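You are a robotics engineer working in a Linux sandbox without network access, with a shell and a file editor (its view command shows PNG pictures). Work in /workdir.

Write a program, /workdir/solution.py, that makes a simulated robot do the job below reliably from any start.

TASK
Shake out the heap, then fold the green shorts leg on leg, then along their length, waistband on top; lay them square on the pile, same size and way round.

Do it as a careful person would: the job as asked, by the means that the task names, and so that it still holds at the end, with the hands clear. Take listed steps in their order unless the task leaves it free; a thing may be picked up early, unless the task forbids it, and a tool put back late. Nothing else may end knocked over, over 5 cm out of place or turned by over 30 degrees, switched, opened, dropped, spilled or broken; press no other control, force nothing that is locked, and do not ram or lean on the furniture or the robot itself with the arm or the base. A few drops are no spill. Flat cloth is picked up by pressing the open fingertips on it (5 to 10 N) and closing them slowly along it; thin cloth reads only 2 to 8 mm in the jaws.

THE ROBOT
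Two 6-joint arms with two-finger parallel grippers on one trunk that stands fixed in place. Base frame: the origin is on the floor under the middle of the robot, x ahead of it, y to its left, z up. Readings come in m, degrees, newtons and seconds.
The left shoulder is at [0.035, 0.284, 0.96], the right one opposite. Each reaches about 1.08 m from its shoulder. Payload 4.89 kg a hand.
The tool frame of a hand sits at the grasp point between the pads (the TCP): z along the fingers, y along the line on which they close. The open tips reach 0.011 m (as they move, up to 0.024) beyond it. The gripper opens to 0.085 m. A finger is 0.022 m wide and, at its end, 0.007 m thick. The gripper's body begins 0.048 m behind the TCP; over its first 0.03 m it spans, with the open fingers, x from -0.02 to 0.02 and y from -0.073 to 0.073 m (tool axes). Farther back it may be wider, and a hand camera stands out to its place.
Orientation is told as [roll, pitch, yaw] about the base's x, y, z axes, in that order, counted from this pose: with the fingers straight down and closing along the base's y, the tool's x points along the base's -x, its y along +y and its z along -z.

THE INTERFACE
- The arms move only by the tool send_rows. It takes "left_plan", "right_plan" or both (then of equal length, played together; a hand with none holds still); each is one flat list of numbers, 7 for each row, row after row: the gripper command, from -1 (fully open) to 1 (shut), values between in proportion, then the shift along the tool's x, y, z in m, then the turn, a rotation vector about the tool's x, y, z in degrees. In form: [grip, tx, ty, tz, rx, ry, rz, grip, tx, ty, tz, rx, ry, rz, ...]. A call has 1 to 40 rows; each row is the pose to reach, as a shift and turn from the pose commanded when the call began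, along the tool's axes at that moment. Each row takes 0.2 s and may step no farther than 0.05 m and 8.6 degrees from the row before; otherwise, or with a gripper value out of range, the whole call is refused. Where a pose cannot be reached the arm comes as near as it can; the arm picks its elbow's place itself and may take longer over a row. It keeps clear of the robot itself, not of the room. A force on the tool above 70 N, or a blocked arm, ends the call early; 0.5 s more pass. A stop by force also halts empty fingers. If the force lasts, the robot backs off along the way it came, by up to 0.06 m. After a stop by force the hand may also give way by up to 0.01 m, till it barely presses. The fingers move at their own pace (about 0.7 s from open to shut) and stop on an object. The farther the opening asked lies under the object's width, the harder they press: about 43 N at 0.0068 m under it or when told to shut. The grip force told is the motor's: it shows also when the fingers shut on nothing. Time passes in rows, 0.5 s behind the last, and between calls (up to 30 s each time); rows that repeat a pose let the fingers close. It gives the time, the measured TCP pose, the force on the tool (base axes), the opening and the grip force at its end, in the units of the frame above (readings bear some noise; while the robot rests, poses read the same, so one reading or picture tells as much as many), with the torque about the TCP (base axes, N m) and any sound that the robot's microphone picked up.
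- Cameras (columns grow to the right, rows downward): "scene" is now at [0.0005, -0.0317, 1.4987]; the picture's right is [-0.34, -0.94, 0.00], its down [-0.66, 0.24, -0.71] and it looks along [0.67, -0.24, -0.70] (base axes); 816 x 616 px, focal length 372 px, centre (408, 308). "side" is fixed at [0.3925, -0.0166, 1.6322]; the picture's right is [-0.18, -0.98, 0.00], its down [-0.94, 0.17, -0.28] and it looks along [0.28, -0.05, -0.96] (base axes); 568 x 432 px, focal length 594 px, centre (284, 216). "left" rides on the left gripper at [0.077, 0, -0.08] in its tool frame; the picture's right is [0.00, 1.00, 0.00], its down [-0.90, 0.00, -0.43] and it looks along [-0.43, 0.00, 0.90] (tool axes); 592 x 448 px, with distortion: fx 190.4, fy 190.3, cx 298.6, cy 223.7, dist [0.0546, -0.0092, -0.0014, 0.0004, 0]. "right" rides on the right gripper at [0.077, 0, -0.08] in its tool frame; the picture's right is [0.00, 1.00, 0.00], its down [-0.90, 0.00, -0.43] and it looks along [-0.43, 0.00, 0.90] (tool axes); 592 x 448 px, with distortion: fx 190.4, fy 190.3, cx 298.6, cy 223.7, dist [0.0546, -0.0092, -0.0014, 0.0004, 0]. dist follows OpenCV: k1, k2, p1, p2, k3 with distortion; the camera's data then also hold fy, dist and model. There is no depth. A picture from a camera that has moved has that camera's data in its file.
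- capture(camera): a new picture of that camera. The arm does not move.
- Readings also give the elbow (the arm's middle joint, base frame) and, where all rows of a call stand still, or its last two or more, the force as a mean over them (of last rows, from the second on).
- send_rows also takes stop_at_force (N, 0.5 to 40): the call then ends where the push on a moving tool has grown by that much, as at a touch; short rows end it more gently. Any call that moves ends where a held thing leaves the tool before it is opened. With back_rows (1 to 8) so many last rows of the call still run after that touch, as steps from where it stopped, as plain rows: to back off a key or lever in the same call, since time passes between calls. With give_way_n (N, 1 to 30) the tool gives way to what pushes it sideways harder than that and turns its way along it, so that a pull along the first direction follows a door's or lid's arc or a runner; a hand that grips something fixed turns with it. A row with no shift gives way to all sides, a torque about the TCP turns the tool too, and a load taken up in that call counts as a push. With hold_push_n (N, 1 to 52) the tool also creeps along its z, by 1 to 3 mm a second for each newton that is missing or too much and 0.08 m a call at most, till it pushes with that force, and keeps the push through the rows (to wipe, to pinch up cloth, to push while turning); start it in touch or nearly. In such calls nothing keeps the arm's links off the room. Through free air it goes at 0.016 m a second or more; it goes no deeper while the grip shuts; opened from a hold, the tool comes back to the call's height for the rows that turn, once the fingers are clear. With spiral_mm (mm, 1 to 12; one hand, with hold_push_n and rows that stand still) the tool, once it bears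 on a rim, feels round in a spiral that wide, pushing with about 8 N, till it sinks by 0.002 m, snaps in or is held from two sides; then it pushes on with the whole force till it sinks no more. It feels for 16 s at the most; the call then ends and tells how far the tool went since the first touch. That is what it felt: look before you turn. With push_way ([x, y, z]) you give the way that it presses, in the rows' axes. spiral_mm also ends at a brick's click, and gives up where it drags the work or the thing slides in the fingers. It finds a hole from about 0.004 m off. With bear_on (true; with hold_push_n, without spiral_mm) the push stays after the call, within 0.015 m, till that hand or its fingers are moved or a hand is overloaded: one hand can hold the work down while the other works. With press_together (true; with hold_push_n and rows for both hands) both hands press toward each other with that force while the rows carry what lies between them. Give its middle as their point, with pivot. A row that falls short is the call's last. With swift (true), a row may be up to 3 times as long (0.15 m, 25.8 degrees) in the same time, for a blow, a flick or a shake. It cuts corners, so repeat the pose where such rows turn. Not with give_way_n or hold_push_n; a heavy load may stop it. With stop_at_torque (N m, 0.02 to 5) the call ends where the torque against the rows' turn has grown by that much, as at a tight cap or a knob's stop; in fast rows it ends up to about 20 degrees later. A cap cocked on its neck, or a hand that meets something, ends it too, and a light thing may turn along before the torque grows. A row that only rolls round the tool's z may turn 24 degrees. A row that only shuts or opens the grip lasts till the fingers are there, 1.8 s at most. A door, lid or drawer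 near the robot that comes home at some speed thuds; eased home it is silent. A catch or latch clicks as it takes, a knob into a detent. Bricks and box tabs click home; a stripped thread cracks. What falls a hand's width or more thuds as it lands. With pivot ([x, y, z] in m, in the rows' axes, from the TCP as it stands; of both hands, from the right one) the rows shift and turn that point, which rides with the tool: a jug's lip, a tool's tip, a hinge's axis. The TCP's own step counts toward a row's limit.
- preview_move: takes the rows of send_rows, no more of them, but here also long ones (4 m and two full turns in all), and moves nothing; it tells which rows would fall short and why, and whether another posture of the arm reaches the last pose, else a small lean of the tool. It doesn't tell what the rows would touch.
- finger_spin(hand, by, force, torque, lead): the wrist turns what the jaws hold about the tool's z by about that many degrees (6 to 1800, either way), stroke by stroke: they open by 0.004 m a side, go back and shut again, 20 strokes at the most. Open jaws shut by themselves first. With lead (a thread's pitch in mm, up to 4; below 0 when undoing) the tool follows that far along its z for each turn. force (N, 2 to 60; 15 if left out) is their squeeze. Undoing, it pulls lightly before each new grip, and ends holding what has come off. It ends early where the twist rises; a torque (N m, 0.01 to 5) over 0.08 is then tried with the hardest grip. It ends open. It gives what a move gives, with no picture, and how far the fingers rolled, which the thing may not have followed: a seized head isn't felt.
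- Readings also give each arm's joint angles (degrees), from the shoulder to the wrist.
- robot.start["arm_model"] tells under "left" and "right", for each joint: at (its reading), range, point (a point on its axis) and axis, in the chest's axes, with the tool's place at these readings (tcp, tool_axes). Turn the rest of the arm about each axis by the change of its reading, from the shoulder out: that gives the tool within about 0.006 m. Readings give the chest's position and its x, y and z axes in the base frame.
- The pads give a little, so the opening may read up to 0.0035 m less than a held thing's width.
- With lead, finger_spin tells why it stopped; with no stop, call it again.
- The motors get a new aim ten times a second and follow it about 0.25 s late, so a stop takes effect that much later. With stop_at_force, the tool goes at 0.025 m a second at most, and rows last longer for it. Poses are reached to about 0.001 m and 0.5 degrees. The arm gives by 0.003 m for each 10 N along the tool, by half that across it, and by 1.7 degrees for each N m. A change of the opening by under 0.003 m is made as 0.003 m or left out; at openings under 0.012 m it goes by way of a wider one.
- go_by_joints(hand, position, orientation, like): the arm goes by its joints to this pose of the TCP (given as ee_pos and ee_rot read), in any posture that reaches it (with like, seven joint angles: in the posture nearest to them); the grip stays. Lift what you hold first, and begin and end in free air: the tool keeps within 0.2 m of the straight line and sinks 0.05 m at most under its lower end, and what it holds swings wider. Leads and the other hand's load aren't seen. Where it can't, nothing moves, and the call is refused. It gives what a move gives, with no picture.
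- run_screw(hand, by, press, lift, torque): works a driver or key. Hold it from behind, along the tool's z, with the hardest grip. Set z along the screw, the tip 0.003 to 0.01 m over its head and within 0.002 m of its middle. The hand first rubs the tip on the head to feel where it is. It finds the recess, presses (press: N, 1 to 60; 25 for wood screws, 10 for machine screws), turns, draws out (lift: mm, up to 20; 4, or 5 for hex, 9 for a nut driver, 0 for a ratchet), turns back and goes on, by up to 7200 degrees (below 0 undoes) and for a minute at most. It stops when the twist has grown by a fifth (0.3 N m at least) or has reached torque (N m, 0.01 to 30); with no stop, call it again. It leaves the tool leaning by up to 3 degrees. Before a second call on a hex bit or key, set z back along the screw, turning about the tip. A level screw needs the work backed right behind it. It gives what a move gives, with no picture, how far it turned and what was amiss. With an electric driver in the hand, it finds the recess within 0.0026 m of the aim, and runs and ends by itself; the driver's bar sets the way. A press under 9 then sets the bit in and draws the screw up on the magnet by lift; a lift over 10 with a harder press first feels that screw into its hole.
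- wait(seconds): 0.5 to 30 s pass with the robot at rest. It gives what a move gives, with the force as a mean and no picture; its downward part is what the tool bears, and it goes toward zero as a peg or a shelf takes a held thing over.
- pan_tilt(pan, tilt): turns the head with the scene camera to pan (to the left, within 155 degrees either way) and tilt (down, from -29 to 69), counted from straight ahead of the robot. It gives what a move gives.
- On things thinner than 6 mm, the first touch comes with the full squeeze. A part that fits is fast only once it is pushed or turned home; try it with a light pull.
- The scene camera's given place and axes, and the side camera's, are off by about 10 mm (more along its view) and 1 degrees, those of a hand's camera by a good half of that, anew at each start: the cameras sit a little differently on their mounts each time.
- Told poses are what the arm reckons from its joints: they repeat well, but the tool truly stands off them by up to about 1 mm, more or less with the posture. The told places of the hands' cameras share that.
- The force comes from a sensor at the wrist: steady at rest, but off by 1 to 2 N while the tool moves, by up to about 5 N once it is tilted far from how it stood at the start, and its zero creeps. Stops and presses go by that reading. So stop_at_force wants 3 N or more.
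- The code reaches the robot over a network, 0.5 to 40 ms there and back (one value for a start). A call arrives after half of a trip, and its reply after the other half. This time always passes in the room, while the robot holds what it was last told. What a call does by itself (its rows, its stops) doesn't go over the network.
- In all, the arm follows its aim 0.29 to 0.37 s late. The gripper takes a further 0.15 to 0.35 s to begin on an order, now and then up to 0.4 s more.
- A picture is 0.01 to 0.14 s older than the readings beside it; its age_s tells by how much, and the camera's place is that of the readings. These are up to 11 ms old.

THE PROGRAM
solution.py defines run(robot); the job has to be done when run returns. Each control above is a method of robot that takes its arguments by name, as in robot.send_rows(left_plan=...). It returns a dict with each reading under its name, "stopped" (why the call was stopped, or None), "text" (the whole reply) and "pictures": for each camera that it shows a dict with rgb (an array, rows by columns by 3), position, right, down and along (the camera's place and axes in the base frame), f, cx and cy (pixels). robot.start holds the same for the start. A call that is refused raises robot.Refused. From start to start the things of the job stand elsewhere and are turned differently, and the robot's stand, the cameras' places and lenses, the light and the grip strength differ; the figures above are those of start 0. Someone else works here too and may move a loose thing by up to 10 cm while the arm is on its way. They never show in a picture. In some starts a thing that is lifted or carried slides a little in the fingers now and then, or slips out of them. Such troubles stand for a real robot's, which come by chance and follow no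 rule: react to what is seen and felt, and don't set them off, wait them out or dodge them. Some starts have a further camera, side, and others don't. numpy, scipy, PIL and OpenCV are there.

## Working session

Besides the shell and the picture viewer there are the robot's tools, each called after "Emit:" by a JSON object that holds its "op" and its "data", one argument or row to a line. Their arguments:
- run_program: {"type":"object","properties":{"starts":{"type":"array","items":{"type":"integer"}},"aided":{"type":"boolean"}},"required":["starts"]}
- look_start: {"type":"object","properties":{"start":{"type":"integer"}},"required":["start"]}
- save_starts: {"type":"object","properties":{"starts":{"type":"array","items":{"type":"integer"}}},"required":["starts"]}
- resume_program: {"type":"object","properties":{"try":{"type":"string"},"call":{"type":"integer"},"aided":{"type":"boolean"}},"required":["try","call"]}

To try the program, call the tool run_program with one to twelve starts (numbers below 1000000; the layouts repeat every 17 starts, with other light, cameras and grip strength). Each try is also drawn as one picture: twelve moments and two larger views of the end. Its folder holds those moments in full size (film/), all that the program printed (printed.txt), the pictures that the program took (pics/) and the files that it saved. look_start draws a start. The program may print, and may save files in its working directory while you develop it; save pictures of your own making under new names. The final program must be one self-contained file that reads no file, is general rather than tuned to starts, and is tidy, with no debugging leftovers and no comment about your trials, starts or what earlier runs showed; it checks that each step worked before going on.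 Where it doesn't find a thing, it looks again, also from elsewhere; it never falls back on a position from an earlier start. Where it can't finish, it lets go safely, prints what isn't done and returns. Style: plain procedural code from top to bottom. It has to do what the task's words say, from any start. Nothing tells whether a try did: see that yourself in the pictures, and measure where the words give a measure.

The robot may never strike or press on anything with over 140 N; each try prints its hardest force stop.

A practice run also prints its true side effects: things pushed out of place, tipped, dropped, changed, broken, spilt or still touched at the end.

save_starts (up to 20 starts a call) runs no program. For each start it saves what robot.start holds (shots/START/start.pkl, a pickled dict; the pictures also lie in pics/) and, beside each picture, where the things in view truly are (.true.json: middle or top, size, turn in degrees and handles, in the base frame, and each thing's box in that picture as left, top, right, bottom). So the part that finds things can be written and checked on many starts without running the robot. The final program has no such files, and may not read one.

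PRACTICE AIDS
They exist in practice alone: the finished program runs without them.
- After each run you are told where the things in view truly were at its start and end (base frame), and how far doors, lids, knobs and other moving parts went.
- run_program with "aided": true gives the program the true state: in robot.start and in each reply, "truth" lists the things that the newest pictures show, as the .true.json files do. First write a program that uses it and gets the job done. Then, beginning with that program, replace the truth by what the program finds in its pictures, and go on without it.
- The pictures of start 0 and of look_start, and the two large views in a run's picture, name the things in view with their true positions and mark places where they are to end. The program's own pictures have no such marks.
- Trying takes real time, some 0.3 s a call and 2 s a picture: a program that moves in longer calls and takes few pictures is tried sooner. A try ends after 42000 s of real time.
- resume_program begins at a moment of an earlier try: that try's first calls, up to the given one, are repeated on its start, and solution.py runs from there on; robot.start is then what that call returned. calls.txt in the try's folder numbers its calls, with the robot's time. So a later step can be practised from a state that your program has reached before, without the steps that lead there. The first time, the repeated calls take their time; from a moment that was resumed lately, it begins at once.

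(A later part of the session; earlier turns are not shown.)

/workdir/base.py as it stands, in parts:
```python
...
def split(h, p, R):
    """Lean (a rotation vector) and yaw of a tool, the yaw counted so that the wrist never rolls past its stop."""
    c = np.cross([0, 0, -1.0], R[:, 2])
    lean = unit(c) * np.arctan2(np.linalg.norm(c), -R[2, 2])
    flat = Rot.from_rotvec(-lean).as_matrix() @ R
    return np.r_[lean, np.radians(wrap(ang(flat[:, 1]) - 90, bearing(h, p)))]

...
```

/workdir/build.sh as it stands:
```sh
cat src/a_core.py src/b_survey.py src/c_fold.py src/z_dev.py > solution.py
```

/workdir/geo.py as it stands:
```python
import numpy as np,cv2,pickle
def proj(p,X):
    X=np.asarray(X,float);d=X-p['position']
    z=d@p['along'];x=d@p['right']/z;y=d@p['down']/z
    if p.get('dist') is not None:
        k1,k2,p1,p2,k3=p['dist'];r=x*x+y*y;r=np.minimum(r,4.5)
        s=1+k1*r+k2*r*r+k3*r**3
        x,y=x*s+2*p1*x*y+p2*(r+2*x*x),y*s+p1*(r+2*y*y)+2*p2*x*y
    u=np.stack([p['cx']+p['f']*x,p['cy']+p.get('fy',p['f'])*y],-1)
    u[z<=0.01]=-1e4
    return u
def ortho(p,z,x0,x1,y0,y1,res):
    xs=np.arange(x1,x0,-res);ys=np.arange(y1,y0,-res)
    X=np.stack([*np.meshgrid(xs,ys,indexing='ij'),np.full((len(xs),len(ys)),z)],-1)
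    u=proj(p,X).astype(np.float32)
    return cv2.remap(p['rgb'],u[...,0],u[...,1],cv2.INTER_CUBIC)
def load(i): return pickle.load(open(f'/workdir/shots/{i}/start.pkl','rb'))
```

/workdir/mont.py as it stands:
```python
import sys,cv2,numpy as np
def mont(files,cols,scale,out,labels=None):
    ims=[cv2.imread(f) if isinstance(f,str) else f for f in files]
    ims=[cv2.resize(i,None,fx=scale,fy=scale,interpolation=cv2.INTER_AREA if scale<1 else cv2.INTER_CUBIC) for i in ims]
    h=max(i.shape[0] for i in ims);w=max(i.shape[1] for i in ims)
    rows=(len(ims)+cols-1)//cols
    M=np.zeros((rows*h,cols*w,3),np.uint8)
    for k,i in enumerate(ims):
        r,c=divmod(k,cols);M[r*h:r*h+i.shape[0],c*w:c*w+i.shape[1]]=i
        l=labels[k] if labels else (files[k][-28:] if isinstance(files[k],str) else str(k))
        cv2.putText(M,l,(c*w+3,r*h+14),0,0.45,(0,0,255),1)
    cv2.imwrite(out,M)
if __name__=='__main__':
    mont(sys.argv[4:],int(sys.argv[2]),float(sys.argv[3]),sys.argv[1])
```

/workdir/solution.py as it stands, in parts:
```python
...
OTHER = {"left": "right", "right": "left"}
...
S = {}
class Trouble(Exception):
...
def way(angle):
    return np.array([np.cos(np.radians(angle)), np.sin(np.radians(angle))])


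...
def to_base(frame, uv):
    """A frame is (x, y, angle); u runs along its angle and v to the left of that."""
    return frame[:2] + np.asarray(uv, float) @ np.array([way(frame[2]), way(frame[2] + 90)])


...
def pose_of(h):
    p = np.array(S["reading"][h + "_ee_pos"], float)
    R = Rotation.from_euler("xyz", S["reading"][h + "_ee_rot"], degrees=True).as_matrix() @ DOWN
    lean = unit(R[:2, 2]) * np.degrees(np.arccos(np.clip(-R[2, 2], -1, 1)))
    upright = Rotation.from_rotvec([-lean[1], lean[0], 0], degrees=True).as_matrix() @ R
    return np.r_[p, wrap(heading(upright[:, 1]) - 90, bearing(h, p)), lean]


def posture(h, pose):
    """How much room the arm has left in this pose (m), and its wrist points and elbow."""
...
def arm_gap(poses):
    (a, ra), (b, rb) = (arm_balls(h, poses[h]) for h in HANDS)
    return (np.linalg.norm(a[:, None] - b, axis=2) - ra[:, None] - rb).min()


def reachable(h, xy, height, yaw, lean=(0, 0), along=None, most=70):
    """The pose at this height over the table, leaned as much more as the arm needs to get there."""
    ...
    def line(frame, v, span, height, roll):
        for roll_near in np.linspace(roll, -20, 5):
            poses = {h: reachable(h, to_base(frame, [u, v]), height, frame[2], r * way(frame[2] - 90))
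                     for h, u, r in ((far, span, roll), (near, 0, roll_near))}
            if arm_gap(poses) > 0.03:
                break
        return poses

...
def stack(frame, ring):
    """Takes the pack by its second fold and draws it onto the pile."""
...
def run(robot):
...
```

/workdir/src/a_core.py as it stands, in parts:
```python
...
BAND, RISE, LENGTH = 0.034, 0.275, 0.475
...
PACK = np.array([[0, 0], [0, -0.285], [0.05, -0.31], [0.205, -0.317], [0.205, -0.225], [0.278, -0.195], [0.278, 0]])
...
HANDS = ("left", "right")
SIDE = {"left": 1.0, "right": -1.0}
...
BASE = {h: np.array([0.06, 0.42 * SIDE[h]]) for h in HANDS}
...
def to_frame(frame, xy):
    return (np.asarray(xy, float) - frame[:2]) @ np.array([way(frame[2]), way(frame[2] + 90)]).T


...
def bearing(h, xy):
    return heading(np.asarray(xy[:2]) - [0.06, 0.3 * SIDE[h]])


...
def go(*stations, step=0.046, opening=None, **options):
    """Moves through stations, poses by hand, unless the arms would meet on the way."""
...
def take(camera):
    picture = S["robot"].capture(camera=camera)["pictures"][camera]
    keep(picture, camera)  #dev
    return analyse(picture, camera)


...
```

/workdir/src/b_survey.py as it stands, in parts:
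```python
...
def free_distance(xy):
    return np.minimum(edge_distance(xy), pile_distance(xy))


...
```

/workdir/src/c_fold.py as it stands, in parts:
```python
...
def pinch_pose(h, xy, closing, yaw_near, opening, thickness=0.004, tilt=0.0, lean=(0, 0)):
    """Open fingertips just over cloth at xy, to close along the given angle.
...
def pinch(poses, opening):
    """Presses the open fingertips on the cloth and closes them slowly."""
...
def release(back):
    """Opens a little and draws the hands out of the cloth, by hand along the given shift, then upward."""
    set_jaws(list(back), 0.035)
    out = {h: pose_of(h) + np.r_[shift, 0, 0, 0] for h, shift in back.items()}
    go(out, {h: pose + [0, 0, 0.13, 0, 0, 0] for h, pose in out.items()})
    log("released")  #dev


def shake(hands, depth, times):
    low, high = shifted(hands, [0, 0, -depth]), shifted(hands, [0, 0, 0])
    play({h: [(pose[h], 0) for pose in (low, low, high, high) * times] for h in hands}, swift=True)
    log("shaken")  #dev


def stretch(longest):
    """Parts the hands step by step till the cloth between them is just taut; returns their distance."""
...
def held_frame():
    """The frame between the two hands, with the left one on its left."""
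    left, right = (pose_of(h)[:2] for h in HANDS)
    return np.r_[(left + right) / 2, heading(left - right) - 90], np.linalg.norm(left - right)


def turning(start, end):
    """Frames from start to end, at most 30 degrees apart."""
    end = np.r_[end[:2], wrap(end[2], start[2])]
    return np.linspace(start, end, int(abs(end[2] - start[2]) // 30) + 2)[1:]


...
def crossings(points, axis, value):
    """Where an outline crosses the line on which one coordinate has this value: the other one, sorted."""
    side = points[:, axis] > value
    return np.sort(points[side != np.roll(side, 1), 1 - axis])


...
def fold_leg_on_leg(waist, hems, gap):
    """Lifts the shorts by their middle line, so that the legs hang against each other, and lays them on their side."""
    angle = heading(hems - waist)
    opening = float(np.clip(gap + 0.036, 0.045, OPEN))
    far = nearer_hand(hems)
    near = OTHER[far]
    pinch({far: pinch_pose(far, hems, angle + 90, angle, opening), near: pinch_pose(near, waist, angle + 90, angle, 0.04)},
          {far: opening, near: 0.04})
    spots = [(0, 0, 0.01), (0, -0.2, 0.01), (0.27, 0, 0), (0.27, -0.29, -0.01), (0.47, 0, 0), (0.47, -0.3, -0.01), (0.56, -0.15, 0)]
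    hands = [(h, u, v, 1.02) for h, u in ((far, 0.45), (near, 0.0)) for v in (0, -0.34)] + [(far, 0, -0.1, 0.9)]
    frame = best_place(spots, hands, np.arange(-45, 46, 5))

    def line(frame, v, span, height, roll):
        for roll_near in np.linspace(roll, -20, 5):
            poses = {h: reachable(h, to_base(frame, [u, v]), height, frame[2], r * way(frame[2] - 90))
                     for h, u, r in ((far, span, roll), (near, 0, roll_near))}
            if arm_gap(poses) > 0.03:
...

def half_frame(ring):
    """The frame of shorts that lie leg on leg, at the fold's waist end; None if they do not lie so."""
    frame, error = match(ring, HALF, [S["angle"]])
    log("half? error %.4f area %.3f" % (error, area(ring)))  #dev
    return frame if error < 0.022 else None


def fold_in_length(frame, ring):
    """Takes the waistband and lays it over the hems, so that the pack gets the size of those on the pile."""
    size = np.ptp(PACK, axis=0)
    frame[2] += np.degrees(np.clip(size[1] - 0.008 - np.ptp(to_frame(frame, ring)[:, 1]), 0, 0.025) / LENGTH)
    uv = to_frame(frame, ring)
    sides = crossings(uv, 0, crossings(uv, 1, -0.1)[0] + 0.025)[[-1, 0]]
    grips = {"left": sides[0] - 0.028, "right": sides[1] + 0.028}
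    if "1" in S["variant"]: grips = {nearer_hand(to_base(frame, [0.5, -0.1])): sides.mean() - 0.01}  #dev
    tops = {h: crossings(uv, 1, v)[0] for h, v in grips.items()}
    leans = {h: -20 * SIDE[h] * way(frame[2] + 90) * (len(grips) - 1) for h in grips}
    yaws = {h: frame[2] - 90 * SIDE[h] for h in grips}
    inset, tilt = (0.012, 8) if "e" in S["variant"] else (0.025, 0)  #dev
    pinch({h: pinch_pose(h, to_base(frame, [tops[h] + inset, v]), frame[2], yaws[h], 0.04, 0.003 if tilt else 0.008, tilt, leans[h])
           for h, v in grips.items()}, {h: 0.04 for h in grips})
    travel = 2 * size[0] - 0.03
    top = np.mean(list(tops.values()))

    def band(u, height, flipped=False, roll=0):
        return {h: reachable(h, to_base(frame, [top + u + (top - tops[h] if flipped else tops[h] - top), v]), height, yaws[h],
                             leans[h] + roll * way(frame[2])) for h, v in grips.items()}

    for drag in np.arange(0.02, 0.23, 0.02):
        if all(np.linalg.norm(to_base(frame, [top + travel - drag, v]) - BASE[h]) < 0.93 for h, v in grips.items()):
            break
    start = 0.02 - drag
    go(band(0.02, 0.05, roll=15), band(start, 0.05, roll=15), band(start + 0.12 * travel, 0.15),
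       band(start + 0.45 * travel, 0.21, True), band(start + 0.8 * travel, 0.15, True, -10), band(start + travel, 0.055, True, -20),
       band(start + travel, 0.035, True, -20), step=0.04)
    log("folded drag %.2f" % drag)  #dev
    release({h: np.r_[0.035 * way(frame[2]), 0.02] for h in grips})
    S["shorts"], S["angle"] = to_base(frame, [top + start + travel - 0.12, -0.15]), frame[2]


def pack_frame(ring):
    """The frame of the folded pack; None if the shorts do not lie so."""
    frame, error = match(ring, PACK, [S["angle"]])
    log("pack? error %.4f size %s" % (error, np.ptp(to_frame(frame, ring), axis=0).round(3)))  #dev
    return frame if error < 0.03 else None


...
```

```bash
cd /workdir && cat src/z_dev.py && cat mock.py
```

```text
#dev-begin
LAYOUTS = [(0.713, -0.07), (0.767, 0.003), (0.792, -0.047), (0.692, -0.054), (0.499, -0.086), (0.671, -0.013), (0.702, 0.03), (0.694, 0.039), (0.709, -0.038), (0.68, -0.016), (0.449, -0.303), (0.51, -0.073), (0.569, -0.062), (0.573, 0.204), (0.802, 0.126), (0.523, 0.044), (0.781, 0.09)]
VARIANTS = {0: "2es", 1: "2mp", 2: "2ec", 3: "1es", 4: "2ms", 5: "1mc", 7: "2ep", 10: "2mc", 12: "1ep", 13: "2es", 14: "1ms", 16: "2ec"}


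def truth(name="hiking"):
    for t in S["reading"].get("truth") or []:
        if name in t["name"]:
            S["truth", name] = t
            break
    return S.get(("truth", name))


def dev_begin():
    S["t0"], S["n"], S["log"], S["rounds"], S["variant"] = time.time(), 0, open("log.txt", "w"), 7, "2es"
    if truth():
        k = int(np.argmin(np.linalg.norm(np.array(LAYOUTS) - truth()["centre"][:2], axis=1)))
        S["variant"] = VARIANTS.get(k, "2es")
        log("layout %d variant %s" % (k, S["variant"]))


def log(tag):
    r = S["reading"]
    S["tag"] = re.sub(r"\W+", "", tag.split()[0])
    print("[%s] real %.0f t %.1f" % (tag, time.time() - S["t0"], r["time"]), *["| %s %s f %s w %.4f" % (h[0], pose_of(h).round(3).tolist(), r[h + "_force"], width(h)) for h in HANDS], file=S["log"], flush=True)
    t = truth()
    if t:
        print("    H", t["own_corners"][:2], "W", t["own_corners"][2:], "neck", t["neck"], "open", t["lies_open"], "top", t["top_z"], "corners", t["corners"], file=S["log"], flush=True)


def keep(picture, camera):
    S["n"] += 1
    with open("snap_%02d_%s_%s.pkl" % (S["n"], camera, S.get("tag")), "wb") as f:
        pickle.dump({**picture, "truth": truth(), "S": {k: S.get(k) for k in ("table", "pile", "edges", "wood", "angle", "shorts", "work")}, "reading": {k: v for k, v in S["reading"].items() if k not in ("pictures", "truth")}}, f)
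    print("    snap", S["n"], camera, file=S["log"], flush=True)


def dev_waist(edge, ring):
    t = truth()
    if not t:
        return edge
    W = np.array(t["own_corners"])[2:, :2]
    if edge is not None:
        log("waist error %s" % np.linalg.norm(edge[[0, -1], None] - W, axis=2).min(1).round(3))
        return edge
    d, i = cKDTree(ring).query(W)
    log("waist missed; true corners off outline by %s" % d.round(3))
    if d.max() < 0.02 and np.linalg.norm(W[0] - W[1]) > 0.27:
        arcs = [ring[np.arange(a, b + 1 + len(ring) * (b < a)) % len(ring)] for a, b in (i, i[::-1])]
        return min(arcs, key=len)
#dev-end
"""Kinematic stand-in: checks row limits and reach, serves stored pictures."""
import sys,runpy,copy,pickle,json,os,tempfile
import numpy as np
from scipy.spatial.transform import Rotation as Rot
from base import posture,rot,DOWN
class Mock:
    class Refused(Exception): pass
    def __init__(s,i,flat=True):
        s.start=pickle.load(open(f'/workdir/shots/{i}/start.pkl','rb'))
        th={}
        for c in ('scene','left','right'):
            for t in json.load(open(f'/workdir/shots/{i}/pics/000_{c}.true.json'))['things']: th[t['name']]=t
        s.truth=list(th.values()); s.start['truth']=copy.deepcopy(s.truth)
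        s.r=copy.deepcopy(s.start); s.r['pictures']={};s.rows=0;s.calls=0
    def send_rows(s,left_plan=None,right_plan=None,swift=False,**kw):
        s.calls+=1
        for h,pl in (('left',left_plan),('right',right_plan)):
            if pl is None: continue
            a=np.reshape(pl,(-1,7));assert 1<=len(a)<=40
            p0=np.array(s.r[h+'_ee_pos']);e=s.r[h+'_ee_rot'];R0=rot(e[2],e[1],e[0]);lp,lR=p0,R0;worst=(9,)
            for row in a:
                assert -1<=row[0]<=1
                p=p0+R0@row[1:4];R=R0@Rot.from_rotvec(row[4:],degrees=True).as_matrix();k=3 if swift else 1
                assert np.linalg.norm(p-lp)<=0.05*k and np.degrees(Rot.from_matrix(lR.T@R).magnitude())<=8.6*k
                lp,lR=p,R;q=posture(h,p,R)
                if q[0]<worst[0]: worst=(q[0],p)
                if not 20<q[1]<160 or abs(q[2])>165: print('!! wrist',h,np.round(q,2),p.round(2))
            if worst[0]<0: print('!! reach',h,round(worst[0],3),worst[1].round(2))
            s.r[h+'_ee_pos']=list(p.round(4));s.r[h+'_ee_rot']=list(Rot.from_matrix(R@DOWN).as_euler('xyz',degrees=True).round(1))
            s.r[h+'_gripper_width']=max((1-row[0])/2*0.085,0.004)
        s.r['time']+=len(a)*0.2+0.5
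        return copy.deepcopy(s.r)
    def capture(s,camera): return {'pictures':{camera:s.start['pictures'][camera]}}
```

```bash
cd /workdir && cat tmp/ts.py; cat tmp/tw.py; cat sm.py; ls runs runs/007_* | head -80; python -c "
import pickle
s=pickle.load(open('shots/0/start.pkl','rb'))
print(s.keys()); print({k:(v if k!='rgb' else v.shape) for k,v in s['pictures']['left'].items()})
print({k:(v if k!='rgb' else v.shape) for k,v in s['pictures']['scene'].items()})
"; cat shots/0/pics/000_scene.true.json
```

```text
import sys;sys.path.insert(0,'/workdir')
import pickle,glob,time
exec(open('src/a_core.py').read()+open('src/b_survey.py').read())
from geo import ortho
from mont import mont
ims=[]
for d in sorted(glob.glob('runs/00[67]_start*')):
    t0=time.time()
    S.clear();S['wood']={}
    raw=[pickle.load(open(glob.glob(d+'/snap_0%d_*'%k)[0],'rb')) for k in (1,2,3)]
    ps=[analyse(p,c) for p,c in zip(raw,('left','right','scene'))]
    z=cloth_level(ps); pile,heap=find_things(ps,z)
    S['table']=.74;S['pile']=pile
    tr=[t for p in raw for t in p['truth'] if 'folded' in t['name'] and t['centre'][2]>.77]
    c=to_base(pile,[.139,-.1585])
    S['edges']=E=find_edges(ps,heap)
    print(d[5:],round(z,2),(c-tr[0]['centre'][:2]).round(3) if tr else '',round(pile[2]-tr[0]['yaw']-90,1) if tr else '',heap.round(2),[(round(heading(n)),float(round(o,2))) for n,o in E],round(time.time()-t0,1))
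    b=(0.1,1.35,-0.65,1.0);res=.005
    im=ortho(raw[0],.74,*b,res)[...,::-1].copy()
    px=lambda q:(int((b[3]-q[1])/res),int((b[1]-q[0])/res))
    for n,o in E: cv2.line(im,px(n*o+2*n[::-1]*[1,-1]),px(n*o-2*n[::-1]*[1,-1]),(0,0,255),1)
    cv2.polylines(im,[np.array([px(q) for q in to_base(pile,PACK)])],True,(255,0,0))
    ims.append(im)
mont(ims,6,1,'tmp/a.png')
import sys;sys.path.insert(0,'/workdir')
from solution import *
import solution as so,glob
so.log=lambda t:print('  ',t)
for f in sorted(glob.glob('runs/006_start[04]/snap_*_[lr]*_hemlaid.pkl')+glob.glob('runs/006_start[04]/snap_*_[lr]*_flat.pkl')+glob.glob('runs/006_start[38]/snap_*_[lr]*_hemlaid.pkl')):
    S.clear();S.update(wood={},table=.74,angle=0.)
    raw=pickle.load(open(f,'rb'));cam='left' if 'left' in f else 'right'
    p=analyse(raw,cam);t=[t for t in raw['truth'] if 'hiking' in t['name']][0]
    ring=outlines(p,np.array(t['centre'][:2]),.746,.4)[0]
    print(f[5:],np.array(t['own_corners'])[2:,:2].tolist(),[(round(float(s),2),e[0].round(2).tolist(),e[-1].round(2).tolist()) for s,e in waist_edges(p,ring)[:2]])
    if 'flat' in f: print(middle_line(ring))
import sys,glob,pickle,cv2,numpy as np
from mont import mont
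# sm.py out cols scale run starts tags
out,cols,scale,run=sys.argv[1],int(sys.argv[2]),float(sys.argv[3]),sys.argv[4]
ims=[];lab=[]
for s in sys.argv[5].split(','):
    for t in sys.argv[6].split(','):
        f=sorted(glob.glob(f'runs/{run}_start{s}/snap_*{t}*.pkl'))
        if not f: ims.append(np.zeros((10,10,3),np.uint8));lab.append('');continue
        p=pickle.load(open(f[0],'rb'));im=p['rgb'][...,::-1].copy()
        if im.shape[1]>700: im=cv2.resize(im,(592,448),interpolation=cv2.INTER_AREA)
        ims.append(im);lab.append(s+' '+f[0].split('snap_')[1][:-4])
mont(ims,cols,scale,out,lab)
runs:
002_start3
003_start3
004_start3
005_start15
005_start3
005_start4
005_start8
006_start0
006_start1
006_start11
006_start15
006_start2
006_start3
006_start4
006_start5
006_start6
006_start7
006_start8
006_start9
007_start19
007_start27
007_start29
007_start30
007_start31
007_start33

runs/007_start19:
calls.txt
film
film.png
log.txt
pics
printed.txt
snap_01_left_survey.pkl
snap_02_right_survey.pkl
snap_03_scene_survey.pkl
snap_04_scene_parked.pkl
solution.py

runs/007_start27:
calls.txt
film
film.png
log.txt
pics
printed.txt
snap_01_left_survey.pkl
snap_02_right_survey.pkl
snap_03_scene_survey.pkl
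snap_04_scene_parked.pkl
solution.py

runs/007_start29:
calls.txt
film
film.png
log.txt
pics
printed.txt
snap_01_left_survey.pkl
snap_02_right_survey.pkl
snap_03_scene_survey.pkl
snap_04_scene_parked.pkl
solution.py

runs/007_start30:
calls.txt
film
film.png
log.txt
pics
printed.txt
snap_01_left_survey.pkl
snap_02_right_survey.pkl
snap_03_scene_survey.pkl
snap_04_scene_parked.pkl
solution.py

runs/007_start31:
dict_keys(['stopped', 'text', 'time', 'left_ee_pos', 'left_ee_rot', 'left_force', 'left_moment', 'left_gripper_width', 'left_gripper_force', 'left_joint angles', 'left_elbow', 'right_ee_pos', 'right_ee_rot', 'right_force', 'right_moment', 'right_gripper_width', 'right_gripper_force', 'right_joint angles', 'right_elbow', 'chest position', 'chest axes', 'head pan, tilt', 'pictures', 'arm_model'])
{'position': array([0.5677, 0.1775, 1.1309]), 'right': array([-0.    ,  1.    ,  0.0016]), 'down': array([ 9.026e-01, -7.000e-04,  4.305e-01]), 'along': array([ 0.4305,  0.0014, -0.9026]), 'f': 190.4, 'cx': 298.6, 'cy': 223.7, 'fy': 190.3, 'dist': array([ 0.0546, -0.0092, -0.0014,  0.0004,  0.    ]), 'model': 'radial', 'age_s': 0.023, 'rgb': (448, 592, 3)}
{'position': array([ 5.0000e-04, -3.1700e-02,  1.4987e+00]), 'right': array([-0.3446, -0.9387,  0.    ]), 'down': array([-0.661 ,  0.2427, -0.71  ]), 'along': array([ 0.6665, -0.2447, -0.7042]), 'f': 372.4, 'cx': 408.0, 'cy': 308.0, 'age_s': 0.037, 'rgb': (616, 816, 3)}
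{"time_s": 0.0, "things": [{"name": "green hiking shorts", "centre": [0.713, -0.07, 0.773], "corners": [[0.584, -0.078, 0.743], [0.693, -0.203, 0.748], [0.824, -0.15, 0.75], [0.772, 0.046, 0.742]], "top_z": 0.86, "own_corners": [[0.668, -0.052, 0.741], [0.653, -0.168, 0.741], [0.758, -0.201, 0.745], [0.809, -0.059, 0.743]], "lies_open": 0.19, "neck": [0.721, -0.149, 0.741], "box": [288, 297, 384, 368]}]}
```

```bash
cd /workdir && cat > mock2.py <<'EOF'
"""Kinematic stand-in with drawn pictures: checks crashes, row limits, reach, arm gap."""
import sys,copy,pickle,glob,importlib,io,os,collections
import numpy as np,cv2
from scipy.spatial.transform import Rotation as Rot
sys.path.insert(0,'/workdir')
import solution as so
from solution import S,to_base,way
RUN={0:'006_start0',1:'006_start1',2:'006_start2',3:'006_start3',4:'006_start4',5:'006_start5',6:'006_start6',7:'006_start7',8:'006_start8',9:'006_start9',10:'007_start27',11:'006_start11',12:'007_start29',13:'007_start30',14:'007_start31',15:'006_start15',16:'007_start33'}
FLAT=np.array([[0,.195],[0,-.195],[.275,-.27],[.475,-.265],[.475,-.018],[.29,0],[.475,.018],[.475,.265],[.275,.27]])
HEAP=np.array([[-.13,0],[-.02,-.13],[.11,-.08],[.06,.12],[-.05,.07]])
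u,v=np.meshgrid(np.arange(592),np.arange(448))
RAYS=cv2.undistortPoints(np.stack([u,v],-1).reshape(-1,1,2).astype(np.float32),np.array([[190.4,0,298.6],[0,190.3,223.7],[0,0,1]]),np.array([0.0546,-0.0092,-0.0014,0.0004,0])).reshape(448,592,2)
class Mock:
    class Refused(Exception): pass
    def __init__(s,i):
        s.start=pickle.load(open(f'/workdir/shots/{i}/start.pkl','rb'))
        s.r=copy.deepcopy(s.start); s.r['pictures']={};s.calls=0;s.stage='survey';s.bad=collections.defaultdict(float)
        s.real=[pickle.load(open(glob.glob(f'/workdir/runs/{RUN[i]}/snap_0%d_*'%k)[0],'rb')) for k in (1,2,3)]
        s.shape=None;s.seam=None
    def send_rows(s,left_plan=None,right_plan=None,swift=False,**kw):
        s.calls+=1;s.r['stopped']=None
        for h,pl in (('left',left_plan),('right',right_plan)):
            if pl is None: continue
            a=np.reshape(pl,(-1,7));assert 1<=len(a)<=40
            p0=np.array(s.r[h+'_ee_pos']);R0=Rot.from_euler('xyz',s.r[h+'_ee_rot'],degrees=True).as_matrix()@so.DOWN;lp,lR=p0,R0
            for row in a:
                assert -1<=row[0]<=1
                p=p0+R0@row[1:4];R=R0@Rot.from_rotvec(row[4:],degrees=True).as_matrix();k=3 if swift else 1
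                assert np.linalg.norm(p-lp)<=0.05*k and np.degrees(Rot.from_matrix(lR.T@R).magnitude())<=8.6*k,(s.stage,np.linalg.norm(p-lp))
                lp,lR=p,R
                if 'stop_at_force' in kw and p[2]<.752: p[2]=.751;s.r['stopped']='force'
                s.r[h+'_ee_pos']=list(p.round(4));s.r[h+'_ee_rot']=list(Rot.from_matrix(R@so.DOWN).as_euler('xyz',degrees=True).round(1))
                old=S['reading'];S['reading']=s.r;room=so.posture(h,so.pose_of(h))[0];S['reading']=old
                if room<-.004: s.bad[s.stage,h]=min(s.bad[s.stage,h],round(float(room),3))
                if s.r['stopped']: break
            s.r[h+'_gripper_width']=max((1-row[0])/2*0.085,0.004)
        s.r['time']+=len(a)*0.2+0.5
        return copy.deepcopy(s.r)
    def pan_tilt(s,pan,tilt): return copy.deepcopy(s.r)
    def capture(s,camera):
        if s.real: return {'pictures':{camera:s.real.pop(0)}}
        if camera=='scene': return {'pictures':{camera:s.start['pictures'][camera]}}
        R=Rot.from_euler('xyz',s.r[camera+'_ee_rot'],degrees=True).as_matrix()@so.DOWN
        p=dict(s.start['pictures'][camera]);p.update(position=np.array(s.r[camera+'_ee_pos'])+R@[.077,0,-.08],right=R@[0,1,0],down=R@[-.9026,0,-.4305],along=R@[-.4305,0,.9026])
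        d=p['along']+RAYS[...,:1]*p['right']+RAYS[...,1:]*p['down'];d[...,2]=np.minimum(d[...,2],-1e-3)
        im=np.zeros((448,592,3),np.float32)+[200,170,118]
        for poly,z,seam in ((s.shape,.746,s.seam),(to_base(s.pile,so.PACK),.78,None)):
            if poly is None: continue
            xy=p['position'][:2]+d[...,:2]*((z-p['position'][2])/d[...,2:])
            m=np.zeros((2000,2000),np.float32);px=lambda q:((q+[0,1])*1000).round().astype(np.int32)
            cv2.fillPoly(m,[px(poly)],1);k=np.ones_like(m)
            if seam is not None: cv2.line(k,*map(tuple,px(seam).tolist()),.85,3)
            q=((xy+[0,1])*1000).astype(np.float32)
            a=cv2.remap(m,q[...,0],q[...,1],1)[...,None];im=im*(1-a)+a*np.array([70,115,80])*cv2.remap(k,q[...,0],q[...,1],1)[...,None]
        p['rgb']=im.astype(np.uint8)
        return {'pictures':{camera:p}}
def trial(i,variant,seed=0,verbose=False):
    importlib.reload(so);global S;S=so.S
    m=Mock(i);rng=np.random.default_rng(seed+100*i);last={};times={}
    def log(t):
        if verbose or t.startswith('trouble'): print('   ',m.stage,t)
    so.log=log;so.keep=lambda *a:None;so.dev_begin=lambda:S.update(rounds=7,variant=variant);so.dev_waist=lambda e,r:e
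    so.hanging_length=lambda h:0.6
    ft=so.find_things
    def find_things(*a):
        m.pile,heap=ft(*a);m.shape=heap+HEAP;return m.pile,heap
    so.find_things=find_things
    bp=so.best_place
    def best_place(*a):
        last['f']=f=bp(*a)
        if m.stage=='take_lowest_point': m.shape=to_base(f,[[-.03,0],[.1,-.07],[.25,-.05],[.25,.05],[.1,.07]])
        elif verbose: print('    frame',m.stage,f.round(2))
        return f
    so.best_place=best_place
    def wrap(name,after):
        fn=getattr(so,name)
        def w(*a):
            old=m.stage;m.stage=name;t=m.r['time'];r=fn(*a);m.stage=old;times[name]=round(m.r['time']-t)
            if r is not False: after()
            return r
        setattr(so,name,w)
    def spread():
        f=np.r_[0,0,rng.uniform(0,360)];f[:2]=S['shorts']-to_base(f,[.12,0])
        m.shape=to_base(f,[[0,.19],[0,-.19],[.25,-.23],[.33,0],[.25,.23]]);m.seam=to_base(f,[[.034,.2],[.034,-.2]]);last['a']=round(f[2])
    def flat(): f=last['f'];m.shape=to_base(f,FLAT);m.seam=to_base(f,[[.034,.2],[.034,-.2]])
    def half(): m.shape=to_base(last['f'],so.HALF);m.seam=None
    def pack():
        f=np.r_[0,0,S['angle']];f[:2]=S['shorts']-to_base(f,[.139,-.158]);m.shape=to_base(f,so.PACK)
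    def none(): pass
    for n,a in (('survey',none),('take_lowest_point',none),('spread',spread),('lay_flat',flat),('fold_leg_on_leg',half),('fold_in_length',pack),('stack',none)): wrap(n,a)
    m.stage='look'
    so.run(m)
    print(i,variant,'waist',last.get('a'),'t',round(m.r['time']),'calls',m.calls,list(times.values()),dict(m.bad))
if __name__=='__main__':
    for i in map(int,sys.argv[1].split(',')):
        for vv in sys.argv[2].split(','): trial(i,vv,int(sys.argv[3]) if len(sys.argv)>3 else 0,len(sys.argv)>4)
EOF
sh build.sh; time python mock2.py 3 2es 0 v
```

```text
    survey stop force
    survey touched 0.7410
    frame survey [ 0.76 -0.03  0.  ]
    survey survey level 0.75 pile [ 0.503  0.535 10.734] edges [(0, 1.21), (180, -0.46), (-90, 0.3)] work [ 0.76 -0.03]
    look see heap
    spread at
    spread pinched
    take_lowest_point shaken
    take_lowest_point hang 0.600
    take_lowest_point at
    take_lowest_point pinched
    frame spread [ 0.55 -0.03  0.  ]
    spread shaken
    spread released
    look see spread
    look edge 1.00 [ 1.027 -0.015] [0.692 0.167]
    look close 0.99 [ 1.022 -0.016] [0.689 0.165]
    spread at
    spread pinched
    take_lowest_point shaken
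    take_lowest_point hang 0.600
    take_lowest_point at
    take_lowest_point pinched
    frame spread [ 0.55 -0.03  0.  ]
    spread shaken
    spread released
    look see spread
    look edge 0.99 [ 0.982 -0.161] [0.847 0.191]
    look close 0.98 [ 0.981 -0.16 ] [0.843 0.19 ]
    lay_flat at
    lay_flat pinched
    frame lay_flat [ 0.49 -0.02  0.  ]
    lay_flat stretched 0.371 0.0
    lay_flat shaken
    lay_flat laid flat
    lay_flat released
    look see flat
    look flat? error 0.0020 area 0.232
    look hem 0.475 gap [-0.015  0.018] waist [-0.209  0.208]
    fold_leg_on_leg at
    fold_leg_on_leg pinched
    frame fold_leg_on_leg [ 0.49 -0.02 10.  ]
    fold_leg_on_leg trouble the arms would meet
    fold_leg_on_leg released
    fold_leg_on_leg see flat
    fold_leg_on_leg flat? error 0.0024 area 0.230
    fold_leg_on_leg hem 0.470 gap [-0.015  0.018] waist [-0.211  0.21 ]
    fold_leg_on_leg at
    fold_leg_on_leg pinched
    frame fold_leg_on_leg [ 0.49 -0.02 10.  ]
    fold_leg_on_leg trouble the arms would meet
    fold_leg_on_leg released
    fold_leg_on_leg see flat
    fold_leg_on_leg flat? error 0.0024 area 0.230
    fold_leg_on_leg hem 0.470 gap [-0.015  0.018] waist [-0.211  0.21 ]
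    fold_leg_on_leg at
    fold_leg_on_leg pinched
    frame fold_leg_on_leg [ 0.49 -0.02 10.  ]
    fold_leg_on_leg trouble the arms would meet
    fold_leg_on_leg released
    fold_leg_on_leg see flat
    fold_leg_on_leg flat? error 0.0024 area 0.230
    fold_leg_on_leg hem 0.470 gap [-0.015  0.018] waist [-0.211  0.21 ]
    fold_leg_on_leg at
    fold_leg_on_leg pinched
    frame fold_leg_on_leg [ 0.49 -0.02 10.  ]
    fold_leg_on_leg trouble the arms would meet
    fold_leg_on_leg released
Not done: too many tries
3 2es waist 202 t 197 calls 108 [10, 13, 29, 22] {('spread', 'left'): -0.017, ('lay_flat', 'right'): -0.031, ('fold_leg_on_leg', 'right'): -0.009}
real	0m6.388s
user	0m6.213s
sys	0m0.375s
```

```bash
cd /workdir && cat > tmp/dbg.py <<'EOF'
import sys;sys.path.insert(0,'/workdir')
from solution import *
S['table']=.74
np.set_printoptions(precision=2,suppress=True,linewidth=150)
frame=np.array([.49,-.02,float(sys.argv[1])])
for far in ('right','left'):
  near=OTHER[far]
  print('far',far)
  for v,hgt,roll in ((0,0.03,0),(0,.2,0),(-.2,.38,0),(-.36,.3,0),(-.18,.18,15),(-.05,.06,30),(0,.028,30)):
    out=[]
    for ln in (0,20,40):
     for rn in (roll,0,-20):
      poses={far:reachable(far,to_base(frame,[.44,v]),hgt,frame[2],roll*way(frame[2]-90)),near:reachable(near,to_base(frame,[0,v]),hgt,frame[2],rn*way(frame[2]-90)+ln*way(frame[2]))}
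      out.append(arm_gap(poses))
    print(v,hgt,np.array(out),poses[far][4:],poses[near][4:])
EOF
python tmp/dbg.py 10; python tmp/dbg.py 0
```

```text
far right
0 0.03 [0.09 0.09 0.02 0.11 0.11 0.04 0.15 0.15 0.09] [23.11  9.54] [35.92 26.64]
0 0.2 [0.1  0.1  0.01 0.11 0.11 0.03 0.12 0.12 0.05] [27.73 11.45] [35.92 26.64]
-0.2 0.38 [ 0.02  0.02  0.02  0.02  0.02 -0.01  0.02  0.02 -0.04] [29.54  5.24] [35.92 26.64]
-0.36 0.3 [-0.01 -0.01 -0.02 -0.03 -0.03 -0.05 -0.07 -0.07 -0.07] [20.    0.04] [50.66  6.45]
-0.18 0.18 [ 0.04 -0.02 -0.08  0.04 -0.01 -0.08  0.05 -0.   -0.05] [ 22.22 -10.85] [35.92 26.64]
-0.05 0.06 [ 0.09  0.   -0.07  0.1   0.02 -0.04  0.12  0.05  0.  ] [ 33.51 -19.58] [35.92 26.64]
0 0.028 [ 0.09  0.02 -0.05  0.11  0.05 -0.03  0.12  0.08  0.02] [ 42.18 -14.28] [35.92 26.64]
far left
0 0.03 [0.18 0.18 0.2  0.23 0.23 0.26 0.28 0.28 0.29] [ 9.62 -2.72] [35.92 26.64]
0 0.2 [0.17 0.17 0.19 0.22 0.22 0.25 0.25 0.25 0.26] [14.44 -4.07] [35.92 26.64]
-0.2 0.38 [0.16 0.16 0.17 0.17 0.17 0.18 0.18 0.18 0.18] [ 62.85 -30.83] [35.92 26.64]
-0.36 0.3 [0.19 0.19 0.2  0.2  0.2  0.2  0.2  0.2  0.2 ] [ 58.8  -37.99] [35.92 26.64]
-0.18 0.18 [0.18 0.2  0.21 0.21 0.22 0.22 0.23 0.23 0.23] [ 34.27 -29.67] [35.92 26.64]
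-0.05 0.06 [0.16 0.25 0.28 0.2  0.3  0.3  0.25 0.3  0.3 ] [  5.21 -29.54] [35.92 26.64]
0 0.028 [0.16 0.24 0.28 0.2  0.29 0.3  0.25 0.3  0.3 ] [  5.21 -29.54] [35.92 26.64]
far right
0 0.03 [0.14 0.14 0.06 0.16 0.16 0.1  0.2  0.2  0.15] [14.28  4.6 ] [40. 20.]
0 0.2 [0.13 0.13 0.06 0.16 0.16 0.08 0.18 0.18 0.11] [19.04  6.13] [40. 20.]
-0.2 0.38 [ 0.06  0.06  0.04  0.06  0.06  0.    0.07  0.07 -0.01] [19.92  1.83] [40. 20.]
-0.36 0.3 [ 0.01  0.01 -0.   -0.03 -0.03 -0.04 -0.04 -0.04 -0.03] [ 9.96 -0.92] [48.02  7.32]
-0.18 0.18 [ 0.08  0.02 -0.06  0.09  0.03 -0.04  0.12  0.06  0.01] [  9.93 -13.86] [40. 20.]
-0.05 0.06 [ 0.12  0.04 -0.03  0.16  0.08  0.02  0.17  0.12  0.07] [ 24.17 -23.61] [40. 20.]
0 0.028 [ 0.12  0.06 -0.01  0.16  0.1   0.03  0.18  0.14  0.09] [ 28.56 -20.81] [40. 20.]
far left
0 0.03 [0.14 0.14 0.17 0.18 0.18 0.22 0.22 0.22 0.24] [18.77 -6.9 ] [40. 20.]
0 0.2 [0.13 0.13 0.16 0.18 0.18 0.2  0.2  0.2  0.22] [23.46 -8.63] [40. 20.]
-0.2 0.38 [0.14 0.14 0.15 0.15 0.15 0.15 0.15 0.15 0.15] [ 60.09 -35.91] [40. 20.]
-0.36 0.3 [0.17 0.17 0.18 0.18 0.18 0.18 0.18 0.18 0.18] [ 55.15 -43.11] [30.17 21.83]
-0.18 0.18 [0.16 0.16 0.18 0.17 0.18 0.19 0.19 0.19 0.19] [ 47.69 -42.41] [40. 20.]
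-0.05 0.06 [0.12 0.21 0.24 0.15 0.25 0.26 0.19 0.27 0.27] [ 13.8  -35.87] [40. 20.]
0 0.028 [0.11 0.21 0.25 0.14 0.24 0.27 0.18 0.27 0.28] [  9.39 -33.45] [40. 20.]
```

```bash
cd /workdir && python - <<'EOF'
import re
s=open('src/c_fold.py').read()
a=s.index("    spots = [(0, 0, 0.01), (0, -0.2, 0.01), (0.27, 0, 0)")
b=s.index("def half_frame")
s=s[:a]+'''    spots = [(0, 0, 0.01), (0, -0.2, 0.01), (0.27, 0, 0), (0.27, -0.29, 0), (0.47, 0, 0), (0.47, -0.3, 0), (0.53, -0.1, 0)]
    hands = [(h, u, v, 1.0) for h, u in ((far, 0.45), (near, 0.0)) for v in (0, -0.34)] + [("left", 0.25, -0.14, 0.9)]
    frame = best_place(spots, hands, SIDE[far] * np.arange(40, 121, 5), 80 * SIDE[far])
    start, span = held_frame()
    start[2] += 90 * SIDE[far]
    span -= 0.012

    def line(frame, v, height, roll=0):
        return {h: reachable(h, to_base(frame, [u, v]), height, frame[2], roll * way(frame[2] - 90))
                for h, u in ((far, span / 2), (near, -span / 2))}

    frame[:2] = to_base(frame, [0.014 + span / 2, 0])
    go(line(start, 0, 0.15), *[line(mark, 0, 0.38) for mark in turning(start, np.r_[to_base(frame, [0, -0.2]), frame[2]])])
    span = stretch(LENGTH - 0.02)
    go(line(frame, -0.2, 0.38))
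    shake(HANDS, 0.05, 1)
    take("scene"), take(near), take(far)  #dev
    go(line(frame, -0.36, 0.3), line(frame, -0.18, 0.18, 15), line(frame, -0.05, 0.06, 30), line(frame, 0, 0.028, 30))
    log("laid half")  #dev
    release({h: np.r_[0.035 * way(frame[2] + 90), 0.02] for h in HANDS})
    S["shorts"], S["angle"] = to_base(frame, [0, -0.14]), frame[2]


'''+s[b:]
a=s.index("def fold_in_length")
b=s.index("def pack_frame")
s=s[:a]+'''def fold_in_length(frame, ring):
    """Takes the waistband and lays it over the hems, so that the pack gets the size of those on the pile."""
    size = np.ptp(PACK, axis=0)
    frame[2] += np.degrees(np.clip(size[1] - 0.008 - np.ptp(to_frame(frame, ring)[:, 1]), 0, 0.025) / LENGTH)
    uv = to_frame(frame, ring)
    v = crossings(uv, 0, crossings(uv, 1, -0.1)[0] + 0.025)[[0, -1]].mean() - 0.01
    top = crossings(uv, 1, v)[0]
    travel = 2 * size[0] - 0.03
    ends = to_base(frame, [[top, v], [top + travel, v]])
    h = min(HANDS, key=lambda h: np.linalg.norm(ends - BASE[h], axis=1).max())
    yaw = wrap(frame[2] - 90, bearing(h, ends.mean(0)), 180)
    inset, tilt = (0.012, 8) if "e" in S["variant"] else (0.025, 0)  #dev
    pinch({h: pinch_pose(h, to_base(frame, [top + inset, v]), frame[2], yaw, 0.04, 0.003 if tilt else 0.008, tilt)}, {h: 0.04})

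    def band(u, height, roll=0):
        return {h: reachable(h, to_base(frame, [top + u, v]), height, yaw, roll * way(frame[2]))}

    for drag in np.arange(0.02, 0.2, 0.02):
        end = to_base(frame, [top + travel - drag + 0.02, v])
        if np.linalg.norm(end - BASE[h]) < 0.95 and free_distance(end) > 0.02:
            break
    start = 0.02 - drag
    go(band(0.02, 0.06, 15), band(start, 0.06, 15), band(start + 0.12 * travel, 0.15), band(start + 0.45 * travel, 0.21),
       band(start + 0.8 * travel, 0.15, -10), band(start + travel, 0.055, -20), band(start + travel, 0.035, -20), step=0.04)
    log("folded drag %.2f" % drag)  #dev
    release({h: np.r_[0.035 * way(frame[2]), 0.02]})
    S["shorts"], S["angle"] = to_base(frame, [top + start + travel - 0.12, -0.15]), frame[2]


'''+s[b:]
open('src/c_fold.py','w').write(s)
m=open('mock2.py').read()
m=m.replace("last['f']=f=bp(*a)","f=bp(*a);last['f']=f.copy()")
m=m.replace("if room<-.004: s.bad[s.stage,h]=min(s.bad[s.stage,h],round(float(room),3))","if room<-.004 and room<s.bad.get((s.stage,h),(0,))[0]: s.bad[s.stage,h]=(round(float(room),3),ps.round(2).tolist())")
m=m.replace("room=so.posture(h,so.pose_of(h))[0]","ps=so.pose_of(h);room=so.posture(h,ps)[0]")
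m=m.replace("f=np.r_[0,0,rng.uniform(0,360)]","f=np.r_[0,0,rng.uniform(-100,100)]")
m=m.replace("print(i,variant,'waist',last.get('a'),'t',round(m.r['time']),'calls',m.calls,list(times.values()),dict(m.bad))","print(i,variant,'waist',last.get('a'),'t',round(m.r['time']),'calls',m.calls,list(times.values()),'half',round(S['angle']))\n    for k,b in m.bad.items(): print('      ',k,b)")
open('mock2.py','w').write(m)
EOF
sh build.sh; time python mock2.py 0,1,2,3,4,5,6,7,8,9,10,11,12,13,14,15,16 1es 0
```

```text
0 1es waist 27 t 133 calls 67 [10, 13, 29, 22, 19, 12, 17] half 82
       ('lay_flat', 'left') (-0.021, [0.46, 0.28, 0.92, -95.0, 39.85, -3.49])
1 1es waist 67 t 132 calls 68 [10, 13, 29, 23, 19, 12, 17] half 72
       ('spread', 'right') (-0.015, [0.98, -0.1, 0.98, 60.01, 19.81, 2.38])
       ('lay_flat', 'right') (-0.012, [0.89, -0.06, 0.87, 156.6, 0.0, 0.0])
       ('lay_flat', 'left') (-0.013, [0.49, 0.33, 0.92, -95.0, 39.85, -3.49])
Not done: too many tries
2 1es waist 5 t 247 calls 117 [10, 14, 29] half 0
       ('spread', 'left') (-0.03, [1.02, 0.5, 0.98, -74.97, 14.11, -5.08])
       ('spread', 'right') (-0.015, [0.87, 0.11, 0.98, 34.98, 23.06, -0.71])
       ('look', 'left') (-0.022, [1.0, 0.49, 1.0, -70.32, 13.51, -4.79])
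3 1es waist 34 t 138 calls 67 [10, 13, 29, 22, 19, 13, 21] half -78
       ('spread', 'left') (-0.017, [0.98, 0.18, 0.98, -54.97, 15.0, 0.05])
       ('fold_leg_on_leg', 'left') (-0.044, [0.93, 0.26, 0.92, -80.03, -9.62, -6.39])
       ('fold_leg_on_leg', 'right') (-0.052, [1.01, -0.19, 0.92, -79.98, 10.18, -0.75])
       ('look', 'left') (-0.034, [0.92, 0.24, 0.93, -79.98, -8.43, -6.18])
       ('look', 'right') (-0.023, [0.98, -0.21, 0.93, -72.22, 9.57, -0.73])
       ('stack', 'left') (-0.019, [0.5, 0.4, 0.83, -79.4, 44.23, 8.28])
    lay_flat trouble the arms would meet
    lay_flat trouble the arms would meet
Not done: too many tries
4 1es waist 95 t 189 calls 92 [10, 14, 29, 23] half -30
       ('lay_flat', 'left') (-0.01, [0.6, 0.71, 0.89, -119.93, 49.73, 2.93])
       ('lay_flat', 'right') (-0.022, [0.28, 0.47, 0.92, 60.0, 39.35, -5.71])
5 1es waist 13 t 135 calls 68 [10, 13, 30, 22, 19, 12, 17] half 82
       ('spread', 'right') (-0.016, [0.97, -0.15, 0.98, 54.97, 15.0, -0.05])
       ('stack', 'left') (-0.02, [0.48, 0.55, 0.96, -88.6, 44.99, 1.1])
6 1es waist -57 t 135 calls 69 [10, 13, 29, 22, 19, 12, 17] half 82
       ('lay_flat', 'left') (-0.013, [0.48, 0.3, 0.79, -95.0, 39.85, -3.49])
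7 1es waist -49 t 129 calls 69 [10, 13, 29, 22, 18, 12, 16] half 62
       ('spread', 'left') (-0.016, [1.02, 0.24, 0.98, -59.95, 19.96, -1.58])
       ('spread', 'right') (-0.02, [0.98, -0.18, 0.98, 49.97, 14.93, -1.36])
       ('look', 'left') (-0.005, [0.99, 0.23, 1.0, -54.94, 19.42, -1.81])
       ('stack', 'left') (-0.008, [0.51, 0.44, 0.96, -73.0, 43.03, 13.16])
8 1es waist -32 t 139 calls 68 [10, 13, 30, 22, 19, 13, 21] half -83
       ('fold_leg_on_leg', 'left') (-0.039, [0.92, 0.26, 0.92, -84.96, -9.9, -3.8])
       ('fold_leg_on_leg', 'right') (-0.046, [0.96, -0.2, 0.92, -85.0, -0.07, 0.8])
       ('look', 'left') (-0.03, [0.91, 0.24, 0.93, -84.94, -9.0, -3.72])
       ('look', 'right') (-0.021, [0.94, -0.21, 0.93, -77.4, -0.06, 0.7])
       ('stack', 'left') (-0.007, [0.52, 0.47, 0.83, -83.0, 44.66, 5.48])
Not done: too many tries
9 1es waist 62 t 249 calls 117 [11, 13, 29] half 0
       ('spread', 'right') (-0.023, [0.84, 0.17, 0.98, 39.97, 23.1, 1.22])
    fold_leg_on_leg trouble the arms would meet
    fold_leg_on_leg trouble the arms would meet
    fold_leg_on_leg trouble the arms would meet
    fold_leg_on_leg trouble the arms would meet
    fold_leg_on_leg trouble the arms would meet
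Not done: too many tries
10 1es waist 4 t 108 calls 52 [13, 13, 28, 22] half 25
11 1es waist -61 t 131 calls 67 [10, 13, 29, 22, 19, 12, 17] half 72
       ('lay_flat', 'left') (-0.013, [0.42, 0.22, 0.79, -90.0, 40.0, 0.0])
       ('stack', 'left') (-0.059, [0.37, 0.57, 0.96, -106.07, -13.2, -53.77])
       ('look', 'left') (-0.014, [0.39, 0.56, 0.97, -99.69, -12.31, -49.89])
12 1es waist 15 t 135 calls 68 [11, 14, 30, 22, 18, 12, 18] half 97
       ('spread', 'left') (-0.012, [0.94, 0.09, 0.98, -49.97, 14.93, 1.36])
       ('fold_in_length', 'right') (-0.036, [0.65, 0.24, 0.93, 6.88, 6.2, -16.65])
       ('stack', 'left') (-0.064, [1.17, 0.25, 1.09, -119.35, 69.9, -3.19])
    fold_leg_on_leg trouble the arms would meet
Not done: too many tries
13 1es waist 28 t 213 calls 103 [10, 13, 28, 22] half -45
       ('spread', 'right') (-0.027, [0.88, 0.06, 0.98, 44.97, 14.76, -2.65])
       ('lay_flat', 'left') (-0.02, [0.65, 0.71, 0.92, -135.02, 66.49, -4.58])
       ('lay_flat', 'right') (-0.011, [0.39, 0.45, 0.92, 45.01, 39.37, -5.85])
14 1es waist -28 t 135 calls 67 [10, 14, 29, 22, 20, 12, 17] half 97
       ('spread', 'left') (-0.011, [1.02, 0.27, 0.98, -59.96, 20.0, -1.44])
       ('spread', 'right') (-0.029, [0.98, -0.15, 0.98, 49.97, 14.93, -1.36])
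Not done: too many tries
15 1es waist -48 t 234 calls 114 [10, 14, 30, 22] half -30
       ('spread', 'right') (-0.029, [0.95, -0.07, 0.98, 49.97, 14.93, -1.36])
       ('lay_flat', 'left') (-0.014, [0.81, 0.65, 1.36, -120.02, 26.68, -1.5])
       ('lay_flat', 'right') (-0.018, [0.34, 0.48, 0.92, 60.01, 42.11, -1.42])
       ('spread', 'left') (-0.005, [0.96, 0.68, 0.87, 72.9, 4.41, 14.34])
16 1es waist -33 t 134 calls 67 [11, 14, 29, 22, 20, 12, 17] half 87
       ('survey', 'left') (-0.006, [0.93, 0.26, 0.95, -0.0, 0.0, 0.0])
       ('spread', 'right') (-0.023, [0.99, -0.12, 0.98, 55.01, 19.88, 0.92])
       ('lay_flat', 'left') (-0.009, [1.09, 0.26, 1.22, -94.96, 79.91, -3.95])
       ('lay_flat', 'right') (-0.013, [1.06, -0.11, 1.22, 84.94, 78.83, 10.74])
real	1m22.277s
user	1m20.232s
sys	0m3.987s
```

```bash
cd /workdir && python - <<'EOF'
m=open('mock2.py').read()
m=m.replace("            if r is not False: after()\n","            if r is not False: after()\n            if r is not False and name in COL: shapes.append((COL[name],m.shape))\n")
m=m.replace("last={};times={}","last={};times={};shapes=[]")
m=m.replace("def trial(","COL={'spread':(200,200,200),'lay_flat':(0,160,0),'fold_leg_on_leg':(255,0,0),'fold_in_length':(255,0,255)};IMS=[]\ndef trial(")
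m=m.replace("    for k,b in m.bad.items(): print('      ',k,b)","""    for k,b in m.bad.items():
        if b[0]<-.02: print('      ',k,b)
    im=np.full((270,340,3),255,np.uint8);px=lambda q:np.c_[(1.0-q[:,1])*200,(1.35-q[:,0])*200].astype(np.int32)
    for n,o in S['edges']: cv2.polylines(im,[px(np.array([n*o+2*n[::-1]*[1,-1],n*o-2*n[::-1]*[1,-1]]))],False,(0,0,255))
    cv2.fillPoly(im,[px(to_base(S['pile'],so.PACK))],(0,100,0))
    for c,q in shapes: cv2.polylines(im,[px(q)],True,c)
    for h in so.HANDS: cv2.circle(im,tuple(px(so.BASE[h][None])[0].tolist()),200,(150,200,200))
    cv2.putText(im,str(i),(5,15),0,.5,(0,0,0));IMS.append(im)""")
m+="""    from mont import mont
    mont(IMS,5,1,'tmp/a.png')
"""
open('mock2.py','w').write(m)
EOF
python mock2.py 0,1,2,3,4,5,6,7,8,9,10,11,12,13,14,15,16 1es 0 >/dev/null
```

```text
(no output)
```

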